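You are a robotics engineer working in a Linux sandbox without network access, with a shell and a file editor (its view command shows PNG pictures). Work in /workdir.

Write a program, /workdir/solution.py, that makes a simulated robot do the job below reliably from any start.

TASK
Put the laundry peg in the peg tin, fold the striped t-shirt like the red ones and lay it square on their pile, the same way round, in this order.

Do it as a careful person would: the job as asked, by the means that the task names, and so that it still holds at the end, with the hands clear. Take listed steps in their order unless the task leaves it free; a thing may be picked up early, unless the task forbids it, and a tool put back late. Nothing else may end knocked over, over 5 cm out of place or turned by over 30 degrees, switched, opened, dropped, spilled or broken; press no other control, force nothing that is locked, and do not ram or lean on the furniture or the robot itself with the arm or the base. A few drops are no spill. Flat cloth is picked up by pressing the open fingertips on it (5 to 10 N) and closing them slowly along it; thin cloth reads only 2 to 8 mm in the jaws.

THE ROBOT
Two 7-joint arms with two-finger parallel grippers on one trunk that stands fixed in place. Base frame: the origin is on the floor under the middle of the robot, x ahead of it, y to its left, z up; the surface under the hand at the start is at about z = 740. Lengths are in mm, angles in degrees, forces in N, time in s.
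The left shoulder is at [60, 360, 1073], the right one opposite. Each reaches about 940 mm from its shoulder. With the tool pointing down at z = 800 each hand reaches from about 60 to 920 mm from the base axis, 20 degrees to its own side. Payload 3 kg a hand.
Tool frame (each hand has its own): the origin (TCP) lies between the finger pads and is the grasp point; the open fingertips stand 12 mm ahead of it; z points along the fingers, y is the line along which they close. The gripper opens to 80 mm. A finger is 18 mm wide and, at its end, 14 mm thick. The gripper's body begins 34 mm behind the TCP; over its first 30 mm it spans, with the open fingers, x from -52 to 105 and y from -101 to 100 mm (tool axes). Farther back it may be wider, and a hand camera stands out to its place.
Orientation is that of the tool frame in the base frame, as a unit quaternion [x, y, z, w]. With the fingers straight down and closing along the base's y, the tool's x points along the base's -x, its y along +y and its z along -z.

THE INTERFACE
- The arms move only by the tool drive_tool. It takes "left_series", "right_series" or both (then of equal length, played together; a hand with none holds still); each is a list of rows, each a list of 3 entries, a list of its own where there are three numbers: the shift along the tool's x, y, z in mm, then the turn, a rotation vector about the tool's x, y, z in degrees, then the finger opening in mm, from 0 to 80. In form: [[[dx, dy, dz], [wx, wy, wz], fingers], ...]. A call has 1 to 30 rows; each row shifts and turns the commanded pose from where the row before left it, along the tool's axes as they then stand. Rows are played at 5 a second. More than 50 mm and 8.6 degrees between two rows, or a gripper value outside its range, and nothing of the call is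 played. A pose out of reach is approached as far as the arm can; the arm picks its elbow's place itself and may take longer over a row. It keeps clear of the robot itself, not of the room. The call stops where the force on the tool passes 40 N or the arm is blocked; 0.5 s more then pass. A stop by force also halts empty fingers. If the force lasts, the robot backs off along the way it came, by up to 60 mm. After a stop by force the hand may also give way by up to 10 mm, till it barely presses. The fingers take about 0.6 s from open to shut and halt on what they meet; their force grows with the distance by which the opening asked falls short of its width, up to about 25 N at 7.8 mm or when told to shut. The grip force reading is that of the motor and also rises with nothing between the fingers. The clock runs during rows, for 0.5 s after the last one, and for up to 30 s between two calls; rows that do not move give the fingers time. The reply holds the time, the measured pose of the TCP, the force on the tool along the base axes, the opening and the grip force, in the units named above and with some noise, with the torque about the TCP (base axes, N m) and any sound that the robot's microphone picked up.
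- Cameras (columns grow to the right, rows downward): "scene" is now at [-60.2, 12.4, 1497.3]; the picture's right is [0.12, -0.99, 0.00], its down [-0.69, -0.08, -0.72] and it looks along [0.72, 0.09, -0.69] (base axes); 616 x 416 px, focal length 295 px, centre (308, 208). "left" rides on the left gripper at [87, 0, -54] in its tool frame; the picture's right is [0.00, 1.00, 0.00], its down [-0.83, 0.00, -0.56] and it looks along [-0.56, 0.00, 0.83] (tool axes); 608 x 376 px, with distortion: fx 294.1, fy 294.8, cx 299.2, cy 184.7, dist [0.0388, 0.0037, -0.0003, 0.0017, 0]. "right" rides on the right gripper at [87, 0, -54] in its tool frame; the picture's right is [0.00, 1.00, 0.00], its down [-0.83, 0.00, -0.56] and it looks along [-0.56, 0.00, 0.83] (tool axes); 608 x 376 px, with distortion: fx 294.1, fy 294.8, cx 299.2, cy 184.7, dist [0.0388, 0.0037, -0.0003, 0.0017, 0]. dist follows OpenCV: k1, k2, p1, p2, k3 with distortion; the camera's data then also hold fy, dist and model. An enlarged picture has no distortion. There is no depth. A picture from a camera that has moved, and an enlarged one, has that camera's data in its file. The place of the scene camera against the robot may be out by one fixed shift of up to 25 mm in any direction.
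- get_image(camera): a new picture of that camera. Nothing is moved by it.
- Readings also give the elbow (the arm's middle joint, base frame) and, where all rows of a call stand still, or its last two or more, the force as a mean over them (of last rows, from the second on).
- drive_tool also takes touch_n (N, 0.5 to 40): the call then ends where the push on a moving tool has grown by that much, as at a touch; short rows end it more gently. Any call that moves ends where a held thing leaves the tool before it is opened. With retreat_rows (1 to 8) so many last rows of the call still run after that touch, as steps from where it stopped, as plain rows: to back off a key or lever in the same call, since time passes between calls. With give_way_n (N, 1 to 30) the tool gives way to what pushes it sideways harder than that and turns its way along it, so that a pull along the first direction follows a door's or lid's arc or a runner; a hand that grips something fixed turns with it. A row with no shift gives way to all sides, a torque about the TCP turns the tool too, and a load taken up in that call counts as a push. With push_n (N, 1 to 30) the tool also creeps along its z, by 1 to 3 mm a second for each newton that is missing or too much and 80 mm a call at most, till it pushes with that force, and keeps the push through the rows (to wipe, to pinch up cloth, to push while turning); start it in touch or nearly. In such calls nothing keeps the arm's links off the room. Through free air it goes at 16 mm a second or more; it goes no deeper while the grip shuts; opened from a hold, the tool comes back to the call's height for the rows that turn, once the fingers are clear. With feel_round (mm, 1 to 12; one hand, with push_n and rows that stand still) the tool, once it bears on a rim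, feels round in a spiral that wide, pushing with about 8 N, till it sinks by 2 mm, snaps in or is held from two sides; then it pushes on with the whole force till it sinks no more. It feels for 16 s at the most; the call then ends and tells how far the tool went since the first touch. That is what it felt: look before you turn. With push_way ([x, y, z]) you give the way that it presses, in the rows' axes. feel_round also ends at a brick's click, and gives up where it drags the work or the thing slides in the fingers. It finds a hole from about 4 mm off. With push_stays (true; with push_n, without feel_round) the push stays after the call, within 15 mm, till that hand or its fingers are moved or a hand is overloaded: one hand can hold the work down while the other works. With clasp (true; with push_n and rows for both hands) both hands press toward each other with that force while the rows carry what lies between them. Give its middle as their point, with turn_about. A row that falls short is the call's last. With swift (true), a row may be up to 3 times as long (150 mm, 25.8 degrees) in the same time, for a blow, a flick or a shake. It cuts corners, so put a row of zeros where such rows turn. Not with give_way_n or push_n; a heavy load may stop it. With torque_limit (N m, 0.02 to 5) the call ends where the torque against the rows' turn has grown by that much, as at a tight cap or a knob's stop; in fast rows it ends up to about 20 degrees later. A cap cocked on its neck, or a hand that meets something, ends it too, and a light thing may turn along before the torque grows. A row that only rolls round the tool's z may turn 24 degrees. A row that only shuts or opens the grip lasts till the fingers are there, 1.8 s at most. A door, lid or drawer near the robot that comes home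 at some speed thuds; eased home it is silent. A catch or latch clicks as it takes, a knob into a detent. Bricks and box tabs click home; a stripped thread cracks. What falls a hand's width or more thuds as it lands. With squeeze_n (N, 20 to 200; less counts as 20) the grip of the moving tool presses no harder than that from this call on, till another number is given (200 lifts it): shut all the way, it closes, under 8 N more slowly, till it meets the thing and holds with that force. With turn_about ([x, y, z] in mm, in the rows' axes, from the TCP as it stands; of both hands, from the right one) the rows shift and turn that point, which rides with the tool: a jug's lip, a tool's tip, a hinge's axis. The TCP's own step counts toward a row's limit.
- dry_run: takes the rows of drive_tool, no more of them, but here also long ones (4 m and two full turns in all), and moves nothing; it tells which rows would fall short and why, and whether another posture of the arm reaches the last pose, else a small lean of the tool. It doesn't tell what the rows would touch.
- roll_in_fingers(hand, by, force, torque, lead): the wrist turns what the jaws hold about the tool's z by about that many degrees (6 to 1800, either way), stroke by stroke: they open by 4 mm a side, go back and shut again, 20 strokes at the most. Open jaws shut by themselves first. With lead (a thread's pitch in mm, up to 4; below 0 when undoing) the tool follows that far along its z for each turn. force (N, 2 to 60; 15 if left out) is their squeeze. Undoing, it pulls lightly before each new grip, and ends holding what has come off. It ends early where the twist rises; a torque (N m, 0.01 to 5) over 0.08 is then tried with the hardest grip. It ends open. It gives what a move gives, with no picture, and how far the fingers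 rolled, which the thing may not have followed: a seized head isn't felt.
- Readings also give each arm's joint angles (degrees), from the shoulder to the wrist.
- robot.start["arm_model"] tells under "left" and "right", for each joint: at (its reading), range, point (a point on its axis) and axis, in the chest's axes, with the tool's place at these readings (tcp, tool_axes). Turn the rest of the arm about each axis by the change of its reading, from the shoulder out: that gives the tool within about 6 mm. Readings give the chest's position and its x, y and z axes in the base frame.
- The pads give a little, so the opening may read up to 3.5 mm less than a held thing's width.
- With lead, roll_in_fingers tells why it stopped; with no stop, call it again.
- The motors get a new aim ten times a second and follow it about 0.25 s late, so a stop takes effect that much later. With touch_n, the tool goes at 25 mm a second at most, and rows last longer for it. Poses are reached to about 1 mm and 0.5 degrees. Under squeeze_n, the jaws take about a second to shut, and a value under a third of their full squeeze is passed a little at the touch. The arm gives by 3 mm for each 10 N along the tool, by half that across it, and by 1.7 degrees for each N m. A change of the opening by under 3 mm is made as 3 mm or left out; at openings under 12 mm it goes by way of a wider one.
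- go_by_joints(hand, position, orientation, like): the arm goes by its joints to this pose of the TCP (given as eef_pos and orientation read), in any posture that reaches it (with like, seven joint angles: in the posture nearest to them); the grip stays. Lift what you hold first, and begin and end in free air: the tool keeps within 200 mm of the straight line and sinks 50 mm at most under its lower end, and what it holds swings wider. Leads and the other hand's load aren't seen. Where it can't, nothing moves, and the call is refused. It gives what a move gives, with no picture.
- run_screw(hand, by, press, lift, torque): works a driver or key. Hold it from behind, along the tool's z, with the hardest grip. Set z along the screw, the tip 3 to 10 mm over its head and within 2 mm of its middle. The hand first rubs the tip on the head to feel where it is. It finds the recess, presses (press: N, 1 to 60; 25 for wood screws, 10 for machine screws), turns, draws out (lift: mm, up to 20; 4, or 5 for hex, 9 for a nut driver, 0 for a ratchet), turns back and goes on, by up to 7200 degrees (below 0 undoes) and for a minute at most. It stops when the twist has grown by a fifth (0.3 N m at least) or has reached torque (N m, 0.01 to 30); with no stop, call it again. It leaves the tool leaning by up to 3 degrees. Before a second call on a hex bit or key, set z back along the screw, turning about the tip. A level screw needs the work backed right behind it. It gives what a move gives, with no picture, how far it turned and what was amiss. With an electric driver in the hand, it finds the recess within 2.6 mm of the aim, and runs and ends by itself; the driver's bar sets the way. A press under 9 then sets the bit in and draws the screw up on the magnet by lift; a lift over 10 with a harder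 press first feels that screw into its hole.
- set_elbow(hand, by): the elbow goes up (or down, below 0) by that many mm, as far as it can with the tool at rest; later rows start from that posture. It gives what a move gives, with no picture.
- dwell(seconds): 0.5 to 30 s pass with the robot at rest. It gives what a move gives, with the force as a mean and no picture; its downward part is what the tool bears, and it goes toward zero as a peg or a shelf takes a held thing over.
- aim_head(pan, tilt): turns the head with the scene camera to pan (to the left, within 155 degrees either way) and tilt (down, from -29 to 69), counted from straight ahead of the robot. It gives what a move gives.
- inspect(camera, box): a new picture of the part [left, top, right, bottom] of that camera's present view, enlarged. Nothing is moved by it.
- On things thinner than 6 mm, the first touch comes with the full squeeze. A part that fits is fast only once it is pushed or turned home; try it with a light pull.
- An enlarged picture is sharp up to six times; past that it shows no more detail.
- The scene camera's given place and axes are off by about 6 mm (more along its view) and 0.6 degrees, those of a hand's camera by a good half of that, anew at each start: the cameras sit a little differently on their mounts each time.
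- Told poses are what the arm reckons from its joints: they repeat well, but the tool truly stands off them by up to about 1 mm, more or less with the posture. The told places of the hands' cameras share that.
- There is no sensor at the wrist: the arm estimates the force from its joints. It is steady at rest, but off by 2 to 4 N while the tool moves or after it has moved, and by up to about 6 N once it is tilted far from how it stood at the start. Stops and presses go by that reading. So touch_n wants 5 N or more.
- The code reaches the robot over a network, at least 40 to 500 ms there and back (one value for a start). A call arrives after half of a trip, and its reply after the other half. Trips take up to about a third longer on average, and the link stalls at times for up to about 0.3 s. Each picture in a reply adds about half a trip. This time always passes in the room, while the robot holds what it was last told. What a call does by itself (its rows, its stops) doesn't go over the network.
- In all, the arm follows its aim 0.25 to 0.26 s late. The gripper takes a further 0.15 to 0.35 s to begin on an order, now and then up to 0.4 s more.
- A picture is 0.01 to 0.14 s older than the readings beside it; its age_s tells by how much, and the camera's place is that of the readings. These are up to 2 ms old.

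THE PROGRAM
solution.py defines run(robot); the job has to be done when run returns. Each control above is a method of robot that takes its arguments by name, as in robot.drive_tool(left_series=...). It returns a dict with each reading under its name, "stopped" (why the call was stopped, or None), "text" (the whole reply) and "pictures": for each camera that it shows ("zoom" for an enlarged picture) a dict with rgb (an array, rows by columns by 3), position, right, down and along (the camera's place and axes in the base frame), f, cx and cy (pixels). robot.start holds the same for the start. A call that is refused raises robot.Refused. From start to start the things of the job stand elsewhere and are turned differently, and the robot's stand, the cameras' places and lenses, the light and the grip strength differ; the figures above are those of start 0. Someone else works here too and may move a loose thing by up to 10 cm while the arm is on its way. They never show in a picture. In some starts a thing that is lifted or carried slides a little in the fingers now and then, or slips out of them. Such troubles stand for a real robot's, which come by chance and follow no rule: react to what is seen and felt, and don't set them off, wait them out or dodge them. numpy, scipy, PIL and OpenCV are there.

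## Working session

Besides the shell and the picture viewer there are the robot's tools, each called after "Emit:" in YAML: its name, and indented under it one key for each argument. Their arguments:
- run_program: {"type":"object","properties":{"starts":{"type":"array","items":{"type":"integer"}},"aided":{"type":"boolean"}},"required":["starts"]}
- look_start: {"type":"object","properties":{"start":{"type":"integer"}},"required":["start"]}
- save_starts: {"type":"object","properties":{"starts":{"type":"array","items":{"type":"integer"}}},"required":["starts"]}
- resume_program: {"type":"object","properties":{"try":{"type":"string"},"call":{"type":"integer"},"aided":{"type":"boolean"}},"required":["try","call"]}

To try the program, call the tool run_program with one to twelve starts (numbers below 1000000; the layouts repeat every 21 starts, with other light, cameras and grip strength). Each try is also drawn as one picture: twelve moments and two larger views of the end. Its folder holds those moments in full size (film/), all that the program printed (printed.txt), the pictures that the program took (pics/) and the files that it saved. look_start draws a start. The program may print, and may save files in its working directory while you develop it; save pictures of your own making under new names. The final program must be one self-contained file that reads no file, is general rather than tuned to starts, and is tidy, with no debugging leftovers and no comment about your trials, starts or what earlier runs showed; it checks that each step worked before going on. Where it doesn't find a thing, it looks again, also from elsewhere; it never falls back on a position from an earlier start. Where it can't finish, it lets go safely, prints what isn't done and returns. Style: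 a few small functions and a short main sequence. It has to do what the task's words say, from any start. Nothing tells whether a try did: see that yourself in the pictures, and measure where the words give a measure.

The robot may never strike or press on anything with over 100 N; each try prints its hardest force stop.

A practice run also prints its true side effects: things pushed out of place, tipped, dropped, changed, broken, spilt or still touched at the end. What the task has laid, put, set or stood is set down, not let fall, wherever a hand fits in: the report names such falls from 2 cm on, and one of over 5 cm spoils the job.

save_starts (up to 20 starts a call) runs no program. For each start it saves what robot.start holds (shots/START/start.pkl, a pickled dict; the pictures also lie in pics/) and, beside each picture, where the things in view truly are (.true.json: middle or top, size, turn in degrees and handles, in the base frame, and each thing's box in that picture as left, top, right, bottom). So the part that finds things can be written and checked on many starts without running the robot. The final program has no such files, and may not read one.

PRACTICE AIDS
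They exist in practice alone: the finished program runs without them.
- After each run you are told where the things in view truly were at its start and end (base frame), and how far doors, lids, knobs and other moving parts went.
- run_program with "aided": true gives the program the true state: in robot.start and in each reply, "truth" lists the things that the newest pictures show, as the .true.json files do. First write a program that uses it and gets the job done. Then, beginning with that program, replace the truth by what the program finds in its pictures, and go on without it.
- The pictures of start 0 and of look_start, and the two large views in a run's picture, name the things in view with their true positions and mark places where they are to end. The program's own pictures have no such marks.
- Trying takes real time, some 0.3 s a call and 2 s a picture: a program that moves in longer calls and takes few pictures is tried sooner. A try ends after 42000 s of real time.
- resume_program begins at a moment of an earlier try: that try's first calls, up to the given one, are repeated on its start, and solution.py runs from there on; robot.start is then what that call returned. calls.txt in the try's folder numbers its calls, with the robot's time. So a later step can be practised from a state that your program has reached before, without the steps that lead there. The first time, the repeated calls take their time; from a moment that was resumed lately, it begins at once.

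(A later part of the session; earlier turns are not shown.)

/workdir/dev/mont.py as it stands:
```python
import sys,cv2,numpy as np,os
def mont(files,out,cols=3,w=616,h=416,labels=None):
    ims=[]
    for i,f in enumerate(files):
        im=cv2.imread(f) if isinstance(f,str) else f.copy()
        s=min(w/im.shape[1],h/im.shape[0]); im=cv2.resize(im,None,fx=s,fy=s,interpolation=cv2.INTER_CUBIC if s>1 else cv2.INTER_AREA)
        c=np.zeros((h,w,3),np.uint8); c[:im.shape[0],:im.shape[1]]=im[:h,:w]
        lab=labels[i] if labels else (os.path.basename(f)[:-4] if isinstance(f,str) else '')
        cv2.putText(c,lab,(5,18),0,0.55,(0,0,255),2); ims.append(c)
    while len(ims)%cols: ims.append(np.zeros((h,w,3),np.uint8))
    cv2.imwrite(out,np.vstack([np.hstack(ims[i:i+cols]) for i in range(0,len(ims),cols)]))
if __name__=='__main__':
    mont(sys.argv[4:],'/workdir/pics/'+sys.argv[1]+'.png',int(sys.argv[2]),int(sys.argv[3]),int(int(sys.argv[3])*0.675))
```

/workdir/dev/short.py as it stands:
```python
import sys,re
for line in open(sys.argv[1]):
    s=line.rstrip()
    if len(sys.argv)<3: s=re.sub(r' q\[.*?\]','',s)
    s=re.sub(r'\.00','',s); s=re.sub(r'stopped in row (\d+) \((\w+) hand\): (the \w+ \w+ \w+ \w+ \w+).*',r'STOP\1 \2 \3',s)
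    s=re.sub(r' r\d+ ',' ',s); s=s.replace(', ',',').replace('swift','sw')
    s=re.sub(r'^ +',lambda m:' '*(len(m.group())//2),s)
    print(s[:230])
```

```bash
cd /workdir; python3 dev/short.py runs/019_start30/log.txt | sed -n '/#137 /,/#170 /p' | cut -c1-260; python3 - <<'E'
import json
for n in range(21):
    try: T=json.load(open(f'shots/{n}/pics/000_scene.true.json'))['things']
    except Exception as e: print(n,e); continue
    print(n,[(t['name'][:6],[round(x) for x in t['centre'][:2]], round(t.get('yaw',0))) for t in T if t['name'][:4] in('fold','peg ','laun','stri')])
E
```

```text
 #137 t292.9 sw L[471,424,1022] F[0,-2,0] w80.0 g0 R[607,-25,1207] F[-1,-1,0] w79.8 g0
  truth (650,15,746) ((581,-212,748),(784,-200,743),(855,107,749),(634,105,745)) neck (618,202,742) open 0.74 top 763 {c:((535,-213,754),(790,-198,752),(861,113,752),(524,190,748))}
  view v30_fold_sides
 < fit_far_half (Lie([635.7,-210.9],90.0),1)
 < near_fold ([96.8,104.9],4.74)
 > pinch_far_side . {h:Lie([637.9,-207.0],91.5),s:Lie([589.1,-179.9],81.7)}
  #139 t295.7 sw L[828,133,762] F[1,-2,-1] w28.0 g0 R[787,-185,763] F[0,0,1] w28.2 g0
  #140 t297.9 push_n L[816,132,756] F[-2,-3,6] w2.2 g21 R[773,-185,755] F[0,1,3] w2.0 g36
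 < pinch_far_side {l:[177.0,343.0],r:[137.0,18.0]}
 > hang_taut . .
  #141 t300.7 L[672,133,1210] F[0,-1,0] w2.2 g21 R[674,-182,1215] F[0,-1,-1] w2.0 g37
  #142 t303.0 touch_n L[673,163,1212] F[-1,-5,-1] w2.0 g21 R[674,-211,1214] F[-1,1,0] w2.0 g37 STOP5 left the force on the tool changed
   truth (671,-4,1034) ((670,-216,897),(675,-226,1200),(693,155,1184),(663,40,796)) neck (667,167,994) open 0.13 top 1211 {c:((684,-220,899),(686,177,1159),(653,191,1043),(665,-218,978))}
   view v31_hang_taut
 < hang_taut Hang(span 374 mis 0.20 [[205,365],[160,0]] depth 446 front True)
 < sleeve_hand left
 > lay_across . . Hang(span 374 mis 0.20 [[205,365],[160,0]] depth 446 front True) True
  < sleeve_hand left
  #144 t308.6 L[462,141,772] F[0,-2,0] w2.0 g21 R[503,-220,771] F[1,1,1] w2.0 g37
  > fold_side . Lie([634.6,-236.8],90.0) {r:(137,18),l:(177,375.68)} -1 (94.50,94.50)
    truth (632,2,744) ((789,-215,742),(504,-235,758),(483,133,746),(863,88,741)) neck (632,196,742) open 0.89 top 769 {c:((498,-232,749),(793,-214,753),(831,119,751),(462,154,758))}
   #146 t310.9 L[612,139,770] F[0,-3,2] w2.0 g21 R[573,-219,771] F[0,0,0] w2.0 g38
   #147 t313.6 L[644,139,865] F[0,-2,1] w19.0 g0 R[605,-219,865] F[0,-1,0] w19.0 g0
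 < lay_across Lie([634.6,-236.8],90.0)
 #148 t315.7 sw L[470,424,1020] F[-1,0,0] w80.0 g0 R[607,-25,1207] F[-1,-1,1] w79.8 g0
  truth (654,5,746) ((782,-218,742),(584,-208,747),(634,123,753),(863,88,741)) neck (632,197,742) open 0.74 top 767 {c:((786,-217,753),(865,87,749),(534,188,751),(535,-213,745))}
  view v32_fold_sides
 < fit_far_half (Lie([632.6,-231.0],88.9),0.98)
 < near_fold ([92.9,106.2],4.31)
 > pinch_far_side . {h:Lie([635.8,-220.6],89.2),s:Lie([568.5,-182.7],76.9)}
  #150 t318.7 sw L[832,108,761] F[-1,-2,-1] w28.5 g0 R[786,-206,763] F[0,0,-1] w28.2 g0
  #151 t321.1 push_n L[820,108,756] F[-2,-2,7] w2.0 g19 R[774,-206,755] F[2,-1,6] w2.0 g37
 < pinch_far_side {l:[177.0,343.0],r:[137.0,18.0]}
 > fold_side . Lie([632.6,-231.0],88.9) {l:[177.0,343.0],r:[137.0,18.0]} 1 [98.2,84.8]
  #152 t323.5 L[648,113,766] F[-1,0,-1] w2.0 g19 R[701,-215,766] F[1,-1,0] w2.0 g37
  #153 t325.6 L[614,112,866] F[-1,-1,-1] w19.0 g0 R[669,-214,866] F[0,0,0] w19.0 g0
< fold_sides 88.89
> fold_in_half . . 88.89
 #154 t327.7 sw L[469,425,1020] F[0,-1,0] w80.0 g0 R[631,-25,1153] F[-1,-1,0] w80.0 g0
  truth (631,6,748) ((699,-225,751),(583,-210,747),(603,125,751),(667,116,759)) neck (631,197,742) open 0.56 top 785 {c:((534,-215,746),(734,-224,742),(719,175,756),(526,185,754))}
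  view v33_fold_in_half
 < outline_of ([633.7,-11.7],422,208,90)
 #156 t330.7 sw L[380,519,1100] F[0,-2,0] w80.0 g0 R[383,-520,1098] F[-1,-1,-1] w80.0 g0
 > pinch_right_end . ([633.7,-11.7],422,208,90) right 25 32
  #157 t333.8 sw L[560,-83,882] F[-1,-1,-2] w80.0 g0 R[708,-345,881] F[-1,-2,0] w80.0 g0
  #158 t335.5 sw L[559,-213,774] F[-1,-1,-2] w31.5 g0 R[709,-214,774] F[0,-1,0] w31.8 g0
  #159 t338.2 push_n L[567,-202,758] F[0,0,7] w1.8 g37 R[703,-198,760] F[-1,-2,2] w2.2 g37
 < pinch_right_end {r:[708.7,-197.7],l:[558.7,-197.7]}
 #160 t342.5 L[556,118,774] F[0,-1,-1] w1.5 g37 R[708,110,787] F[0,-1,1] w2.2 g38
 #161 t345.1 L[558,150,874] F[-1,0,-3] w19.5 g0 R[708,151,875] F[0,-1,0] w19.2 g0
< fold_in_half False
> lay_on_pile . . False
 #162 t347.9 sw L[469,425,1019] F[0,-2,-1] w80.0 g0 R[641,-24,1070] F[0,-2,-1] w79.8 g0
  truth (631,65,753) ((714,136,760),(580,113,763),(604,126,751),(665,116,757)) neck (632,198,742) open 0.34 top 788 {c:((529,-35,759),(724,-38,753),(723,178,749),(525,185,753))}
  view v34_lay_on_pile
 < outline_of ([636.1,76.3],242,216,90)
 > find_pile . . ([749.9,-497.3],238.71,208.26,20.67)
  #164 t350.2 sw L[470,426,1020] F[0,-2,-1] w80.0 g0 R[740,-497,1072] F[-1,-2,-1] w79.8 g0
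   truth (631,65,753) ((714,136,760),(580,113,763),(604,126,751),(665,116,757)) neck (632,198,742) open 0.34 top 788 {c:((529,-35,759),(724,-38,753),(723,178,749),(525,185,753))}
   view v35_find_pile
  < find_box ([757.9,-487.3],223.02,181.32,20.70)
 < find_pile ([757.9,-487.3],223.02,181.32,20.70)
 > lift_folded . ([636.1,76.3],242,216,90) 740 False
  #166 t353.5 sw R[636,-19,929] F[-1,0,0] w79.8 g0
  #167 t355.1 sw R[637,-40,786] F[0,0,1] w41.8 g0
  #168 t358.3 push_n R[636,-19,772] F[0,-2,0] w3.5 g37
  #169 t360.9 R[635,60,1030] F[0,-1,-2] w3.5 g38
 < lift_folded 0
 > lay_folded . ([757.9,-487.3],223.02,181.32,20.70) 242 0
  #170 t365.8 R[908,-431,1050] F[0,-1,-2] w3.5 g37
0 [('laundr', [622, -131], -34), ('stripe', [801, 102], 0), ('folded', [763, -341], -64), ('folded', [760, -341], -67), ('peg ti', [740, 400], 0)]
1 [('laundr', [690, -282], -3), ('stripe', [721, -50], 0), ('peg ti', [740, 250], 0), ('folded', [835, -435], -78), ('folded', [834, -426], -80)]
2 [('laundr', [671, -228], -78), ('stripe', [708, -57], 0), ('peg ti', [740, 250], 0), ('folded', [773, -421], -74), ('folded', [771, -413], -77)]
3 [('laundr', [604, -82], 130), ('stripe', [737, 79], 0), ('peg ti', [740, 350], 0)]
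4 [('laundr', [663, -196], -82), ('stripe', [689, 44], 0), ('folded', [688, -373], -90), ('folded', [686, -371], -92), ('peg ti', [740, 350], 0)]
5 [('laundr', [833, -294], 168), ('stripe', [782, -70], 0), ('peg ti', [790, 200], 0), ('folded', [788, -536], -81), ('folded', [788, -527], -83)]
6 [('laundr', [717, -52], 0), ('stripe', [731, 33], 0), ('peg ti', [790, 400], 0), ('folded', [754, -358], -104), ('folded', [752, -356], -107)]
7 [('laundr', [664, -202], -179), ('stripe', [735, 8], 0), ('peg ti', [740, 350], 0), ('folded', [741, -358], -84), ('folded', [741, -352], -87)]
8 [('laundr', [830, -319], -166), ('stripe', [753, -155], 0), ('peg ti', [740, 150], 0)]
9 [('laundr', [794, -301], -29), ('stripe', [702, -75], 0), ('peg ti', [740, 250], 0)]
10 [('laundr', [578, -136], 104), ('stripe', [762, -1], 0), ('peg ti', [740, 300], 0)]
11 [('laundr', [726, -218], 22), ('stripe', [686, 9], 0), ('peg ti', [740, 350], 0)]
12 [('laundr', [746, -308], -165), ('stripe', [686, -159], 0)]
13 [('laundr', [761, -152], -54), ('stripe', [767, 52], 0), ('peg ti', [740, 350], 0), ('folded', [813, -328], -74), ('folded', [812, -320], -77)]
14 [('laundr', [621, -143], 26), ('stripe', [722, 32], 0), ('peg ti', [740, 350], 0)]
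15 [('laundr', [836, -242], 15), ('stripe', [737, -70], 0), ('folded', [798, -439], -78), ('folded', [797, -430], -81), ('peg ti', [740, 300], 0)]
16 [('laundr', [616, -137], 106), ('stripe', [692, 27], 0), ('peg ti', [740, 350], 0), ('folded', [777, -353], -76), ('folded', [775, -344], -79)]
17 [('laundr', [765, -309], 48), ('stripe', [777, -111], 0), ('peg ti', [740, 250], 0), ('folded', [784, -502], -118), ('folded', [782, -493], -121)]
18 [('laundr', [371, -471], -157), ('stripe', [599, -465], 0), ('peg ti', [806, -240], -45), ('folded', [430, -761], -164), ('folded', [435, -753], -167)]
19 [('laundr', [657, -74], 5), ('stripe', [781, 111], 0), ('folded', [712, -268], -89), ('folded', [711, -266], -92), ('peg ti', [740, 400], 0)]
20 [('laundr', [577, -176], 148), ('stripe', [798, -118], 0), ('peg ti', [740, 250], 0), ('folded', [725, -481], -110), ('folded', [724, -475], -112)]
```

```bash
cd /workdir; for d in runs/020_start{2,3,20} runs/018_start{0,3,9,10}; do echo == $d; python3 dev/short.py $d/log.txt | grep -B3 -A0 "STOP" | cut -c1-200; done; ls runs/020_start2/film; cat runs/020_start2/calls.txt | tail -5 | cut -c1-400
```

```text
== runs/020_start2
#16 t24.1 R[653,-348,766] F[-1,3,0] w80.0 g0
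#17 t25.4 sw R[648,-323,886] F[0,1,0] w80.0 g0
#18 t27.8 sw R[532,-484,791] F[0,1,1] w80.0 g0
#19 t30.1 R[609,-467,768] F[-1,2,-2] w80.0 g0 STOP9 right the force on the tool passed
--
  ~~~~~~~~~^^^^^^^^^^^^^^^^^^^^^^^^^^^^^^^^^^^^^^^^^^^^^^^^^^^^^^^^^^^^^^^^^^^^^^^^^^^^^^^^^^^^^^
 File "solution.py",line 454,in move
  raise (Slip if 'held thing left' in stopped else Trouble)(stopped)
<run_path>.Trouble: STOP9 right the force on the tool passed
== runs/020_start3
#16 t25.9 R[643,-229,766] F[0,0,0] w80.0 g0
#17 t27.3 sw R[643,-202,886] F[1,0,-2] w80.0 g0
#18 t29.8 sw R[491,-328,791] F[0,-1,1] w80.0 g0
#19 t32.1 R[562,-320,771] F[-1,-2,3] w79.8 g0 STOP9 right the force on the tool passed
--
  ~~~~~~~~~^^^^^^^^^^^^^^^^^^^^^^^^^^^^^^^^^^^^^^^^^^^^^^^^^^^^^^^^^^^^^^^^^^^^^^^^^^^^^^^^^^^^^^
 File "solution.py",line 454,in move
  raise (Slip if 'held thing left' in stopped else Trouble)(stopped)
<run_path>.Trouble: STOP9 right the force on the tool passed
== runs/020_start20
#16 t25.3 R[651,-364,768] F[1,1,4] w80.0 g0
#17 t26.7 sw R[656,-340,886] F[1,0,-1] w80.0 g0
#18 t29.1 sw R[486,-440,790] F[-1,-1,0] w80.0 g0
#19 t31.3 R[548,-444,769] F[1,-2,0] w80.0 g0 STOP8 right the force on the tool passed
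--
  ~~~~~~~~~^^^^^^^^^^^^^^^^^^^^^^^^^^^^^^^^^^^^^^^^^^^^^^^^^^^^^^^^^^^^^^^^^^^^^^^^^^^^^^^^^^^^^^
 File "solution.py",line 454,in move
  raise (Slip if 'held thing left' in stopped else Trouble)(stopped)
<run_path>.Trouble: STOP8 right the force on the tool passed
== runs/018_start0
> push_pile . ([681.5,-373.2],219.37,181.68,21.55) 0 78.45 5.01
 #49 t89.6 sw R[538,-430,786] F[1,-2,2] w79.9 g0
 #50 t90.8 R[542,-430,774] F[2,-1,1] w79.9 g0
 #51 t91.9 sw R[596,-419,769] F[3,0,-2] w79.9 g0 STOP3 right the force on the tool passed
 !  push_pile STOP3 right the force on the tool passed
== runs/018_start3
< push_pile ([653.0,-322.2],228.87,180.45,-8.52)
> push_pile . ([653.0,-322.2],228.87,180.45,-8.52) 0 215.48 -19.13
 #35 t56.3 sw R[502,-301,784] F[3,-1,0] w80.0 g0
 #36 t58.4 R[577,-302,764] F[2,-1,1] w80.0 g0 STOP8 right the force on the tool passed
 !  push_pile STOP8 right the force on the tool passed
== runs/018_start9
< push_pile ([722.3,-502.1],221.49,180.70,20.26)
> push_pile . ([722.3,-502.1],221.49,180.70,20.26) 0 35.86 0.99
 #49 t80.8 sw R[579,-556,786] F[-3,1,-1] w79.9 g0
 #50 t82.3 R[586,-554,765] F[-4,1,0] w79.9 g0 STOP4 right the force on the tool passed
 !  push_pile STOP4 right the force on the tool passed
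== runs/018_start10
< find_pile ([648.5,-224.3],219.65,182.78,11.31)
> push_pile . ([648.5,-224.3],219.65,182.78,11.31) -90 171.32 -6.92
 #32 t42.6 sw R[621,-94,784] F[-1,-1,0] w80.0 g0
 #33 t45.4 R[652,-222,763] F[0,0,1] w80.0 g0 STOP12 right the force on the tool passed
 !  push_pile STOP12 right the force on the tool passed
00_0s.png
01_0s.png
02_6s.png
03_6s.png
04_15s.png
05_15s.png
06_20s.png
07_20s.png
08_25s.png
09_25s.png
10_30s.png
11_30s.png
15 19.7 s drive_tool
16 24.1 s drive_tool
17 25.4 s drive_tool
18 27.8 s drive_tool
19 30.1 s drive_tool
```

```bash
cd /workdir; python3 - <<'E'
import pickle,numpy as np
for n in range(21):
    s=pickle.load(open(f'shots/{n}/start.pkl','rb')); c=s['pictures']['scene']
    print(n,s.get('head pan, tilt'),np.round(c['position']),round(c['f']),c['rgb'].shape,np.round(s['left_eef_pos']),np.round(s['right_eef_pos']),np.round(s['chest position']))
print([k for k in s])
E
python3 dev/mont.py m 3 616 shots/6/pics/000_scene.png shots/12/pics/000_scene.png shots/18/pics/000_scene.png; cat runs/005_start12/printed.txt | head; cat runs/005_start6/printed.txt | head
```

```text
0 [6.8, 43.9] [ -60.   12. 1497.] 295 (416, 616, 3) [ 524.  357. 1073.] [ 666. -148. 1062.] [   0.    0. 1073.]
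1 [3.7, 44.9] [ -61.    7. 1496.] 245 (416, 616, 3) [ 497.  209. 1068.] [ 573. -352. 1087.] [  -0.   -0. 1073.]
2 [13.3, 35.4] [ -54.   26. 1513.] 239 (416, 616, 3) [ 622.  187. 1082.] [ 636. -264. 1102.] [   0.    0. 1073.]
3 [10.2, 44.7] [ -62.   18. 1496.] 258 (416, 616, 3) [ 524.  302. 1015.] [ 549. -223. 1045.] [  -0.   -0. 1073.]
4 [5.6, 44.3] [ -60.   10. 1496.] 289 (416, 616, 3) [ 514.  209. 1072.] [ 574. -169. 1046.] [   0.   -0. 1073.]
5 [0.4, 42.7] [-5.800e+01  1.000e+00  1.499e+03] 292 (416, 616, 3) [ 533.  214. 1028.] [ 565. -333. 1004.] [   0.    0. 1073.]
6 [4.6, 43.8] [ -60.    8. 1497.] 238 (416, 616, 3) [ 604.  309. 1021.] [ 595. -175. 1062.] [  -0.   -0. 1073.]
7 [0.8, 43.6] [-5.900e+01  1.000e+00  1.498e+03] 254 (416, 616, 3) [ 570.  282. 1060.] [ 601. -192. 1100.] [   0.   -0. 1073.]
8 [-1.2, 43.3] [ -59.   -2. 1498.] 264 (416, 616, 3) [ 555.  134. 1078.] [ 496. -314. 1080.] [   0.   -0. 1073.]
9 [0.7, 43.7] [-5.900e+01  1.000e+00  1.498e+03] 302 (416, 616, 3) [ 482.  215. 1041.] [ 475. -225. 1077.] [  -0.    0. 1073.]
10 [4.2, 44.2] [ -60.    8. 1497.] 291 (416, 616, 3) [ 465.  233. 1020.] [ 488. -196. 1006.] [  -0.   -0. 1073.]
11 [8.8, 45.1] [ -62.   16. 1495.] 259 (416, 616, 3) [ 629.  302. 1053.] [ 500. -156. 1084.] [  -0.    0. 1073.]
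12 [-7.9, 44.4] [ -61.  -14. 1496.] 277 (416, 616, 3) [ 405.   67. 1095.] [ 501. -319. 1091.] [  -0.    0. 1073.]
13 [5.9, 42.6] [ -59.   11. 1500.] 257 (416, 616, 3) [ 501.  265. 1035.] [ 527. -151. 1051.] [  -0.   -0. 1073.]
14 [8.5, 45.1] [ -62.   15. 1495.] 274 (416, 616, 3) [ 581.  344. 1023.] [ 493. -148. 1051.] [   0.    0. 1073.]
15 [4.4, 44.0] [ -60.    8. 1497.] 254 (416, 616, 3) [ 490.  257. 1085.] [ 617. -269. 1051.] [   0.   -0. 1073.]
16 [22.2, 37.4] [ -61.   42. 1510.] 248 (416, 616, 3) [ 565.  339. 1006.] [ 592. -161. 1048.] [  -0.   -0. 1073.]
17 [-1.0, 42.7] [ -58.   -2. 1499.] 236 (416, 616, 3) [ 667.  157. 1061.] [ 636. -267. 1058.] [   0.    0. 1073.]
18 [-25.0, 45.3] [ -71.  -44. 1495.] 280 (416, 616, 3) [ 629.  -33. 1018.] [ 388. -431.  993.] [  -0.   -0. 1073.]
19 [14.9, 43.8] [ -63.   27. 1498.] 305 (416, 616, 3) [ 570.  290. 1055.] [ 650. -109. 1050.] [  -0.    0. 1073.]
20 [4.0, 44.9] [ -61.    7. 1496.] 265 (416, 616, 3) [ 588.  231. 1042.] [ 525. -274. 1047.] [   0.   -0. 1073.]
['stopped', 'text', 'time_s', 'left_eef_pos', 'left_orientation', 'left_contact_force', 'left_moment', 'left_width', 'left_grasp_force', 'left_joint angles', 'left_elbow', 'right_eef_pos', 'right_orientation', 'right_contact_force', 'right_moment', 'right_width', 'right_grasp_force', 'right_joint angles', 'right_elbow', 'chest position', 'chest axes', 'head pan, tilt', 'pictures', 'arm_model']
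wall 1798522288.7596521 /workdir/runs/005_start12 2 0.458026452
 t 2.8 real 7 ('l', [379.2, 520.2, 1100.6], [1.5, -1.3, -0.6], 80.0, 0.1) ('r', [380.3, -520.9, 1099.4], [0.5, 0.7, -0.1], 80.0, 0.1)
dict_keys([])
 t 4.1 real 10 ('l', [379.7, 520.3, 1100.9], [0.8, -1.2, -1.4], 80.0, 0.0) ('r', [380.4, -520.3, 1099.3], [0.5, 0.7, 0.3], 80.0, 0.1)
 t 4.1 real 13 ('l', [379.7, 520.3, 1100.9], [0.8, -1.2, -1.4], 80.0, 0.0) ('r', [380.4, -520.3, 1099.3], [0.5, 0.7, 0.3], 80.0, 0.1)
Traceback (most recent call last):
wall 1798522288.7771282 /workdir/runs/005_start6 2 0.480287572
 t 3.5 real 7 ('l', [380.2, 519.5, 1099.9], [-1.7, 0.3, 0.4], 80.0, 0.1) ('r', [381.4, -520.5, 1099.9], [-1.8, 1.7, 1.5], 80.0, 0.0)
dict_keys([])
 t 4.8 real 9 ('l', [380.3, 519.5, 1099.9], [-1.7, 0.2, 0.4], 80.0, 0.0) ('r', [381.5, -520.5, 1099.9], [-1.7, 1.6, 1.5], 80.0, 0.1)
 t 4.8 real 13 ('l', [380.3, 519.5, 1099.9], [-1.7, 0.2, 0.4], 80.0, 0.0) ('r', [381.5, -520.5, 1099.9], [-1.7, 1.6, 1.5], 80.0, 0.1)
Traceback (most recent call last):
```

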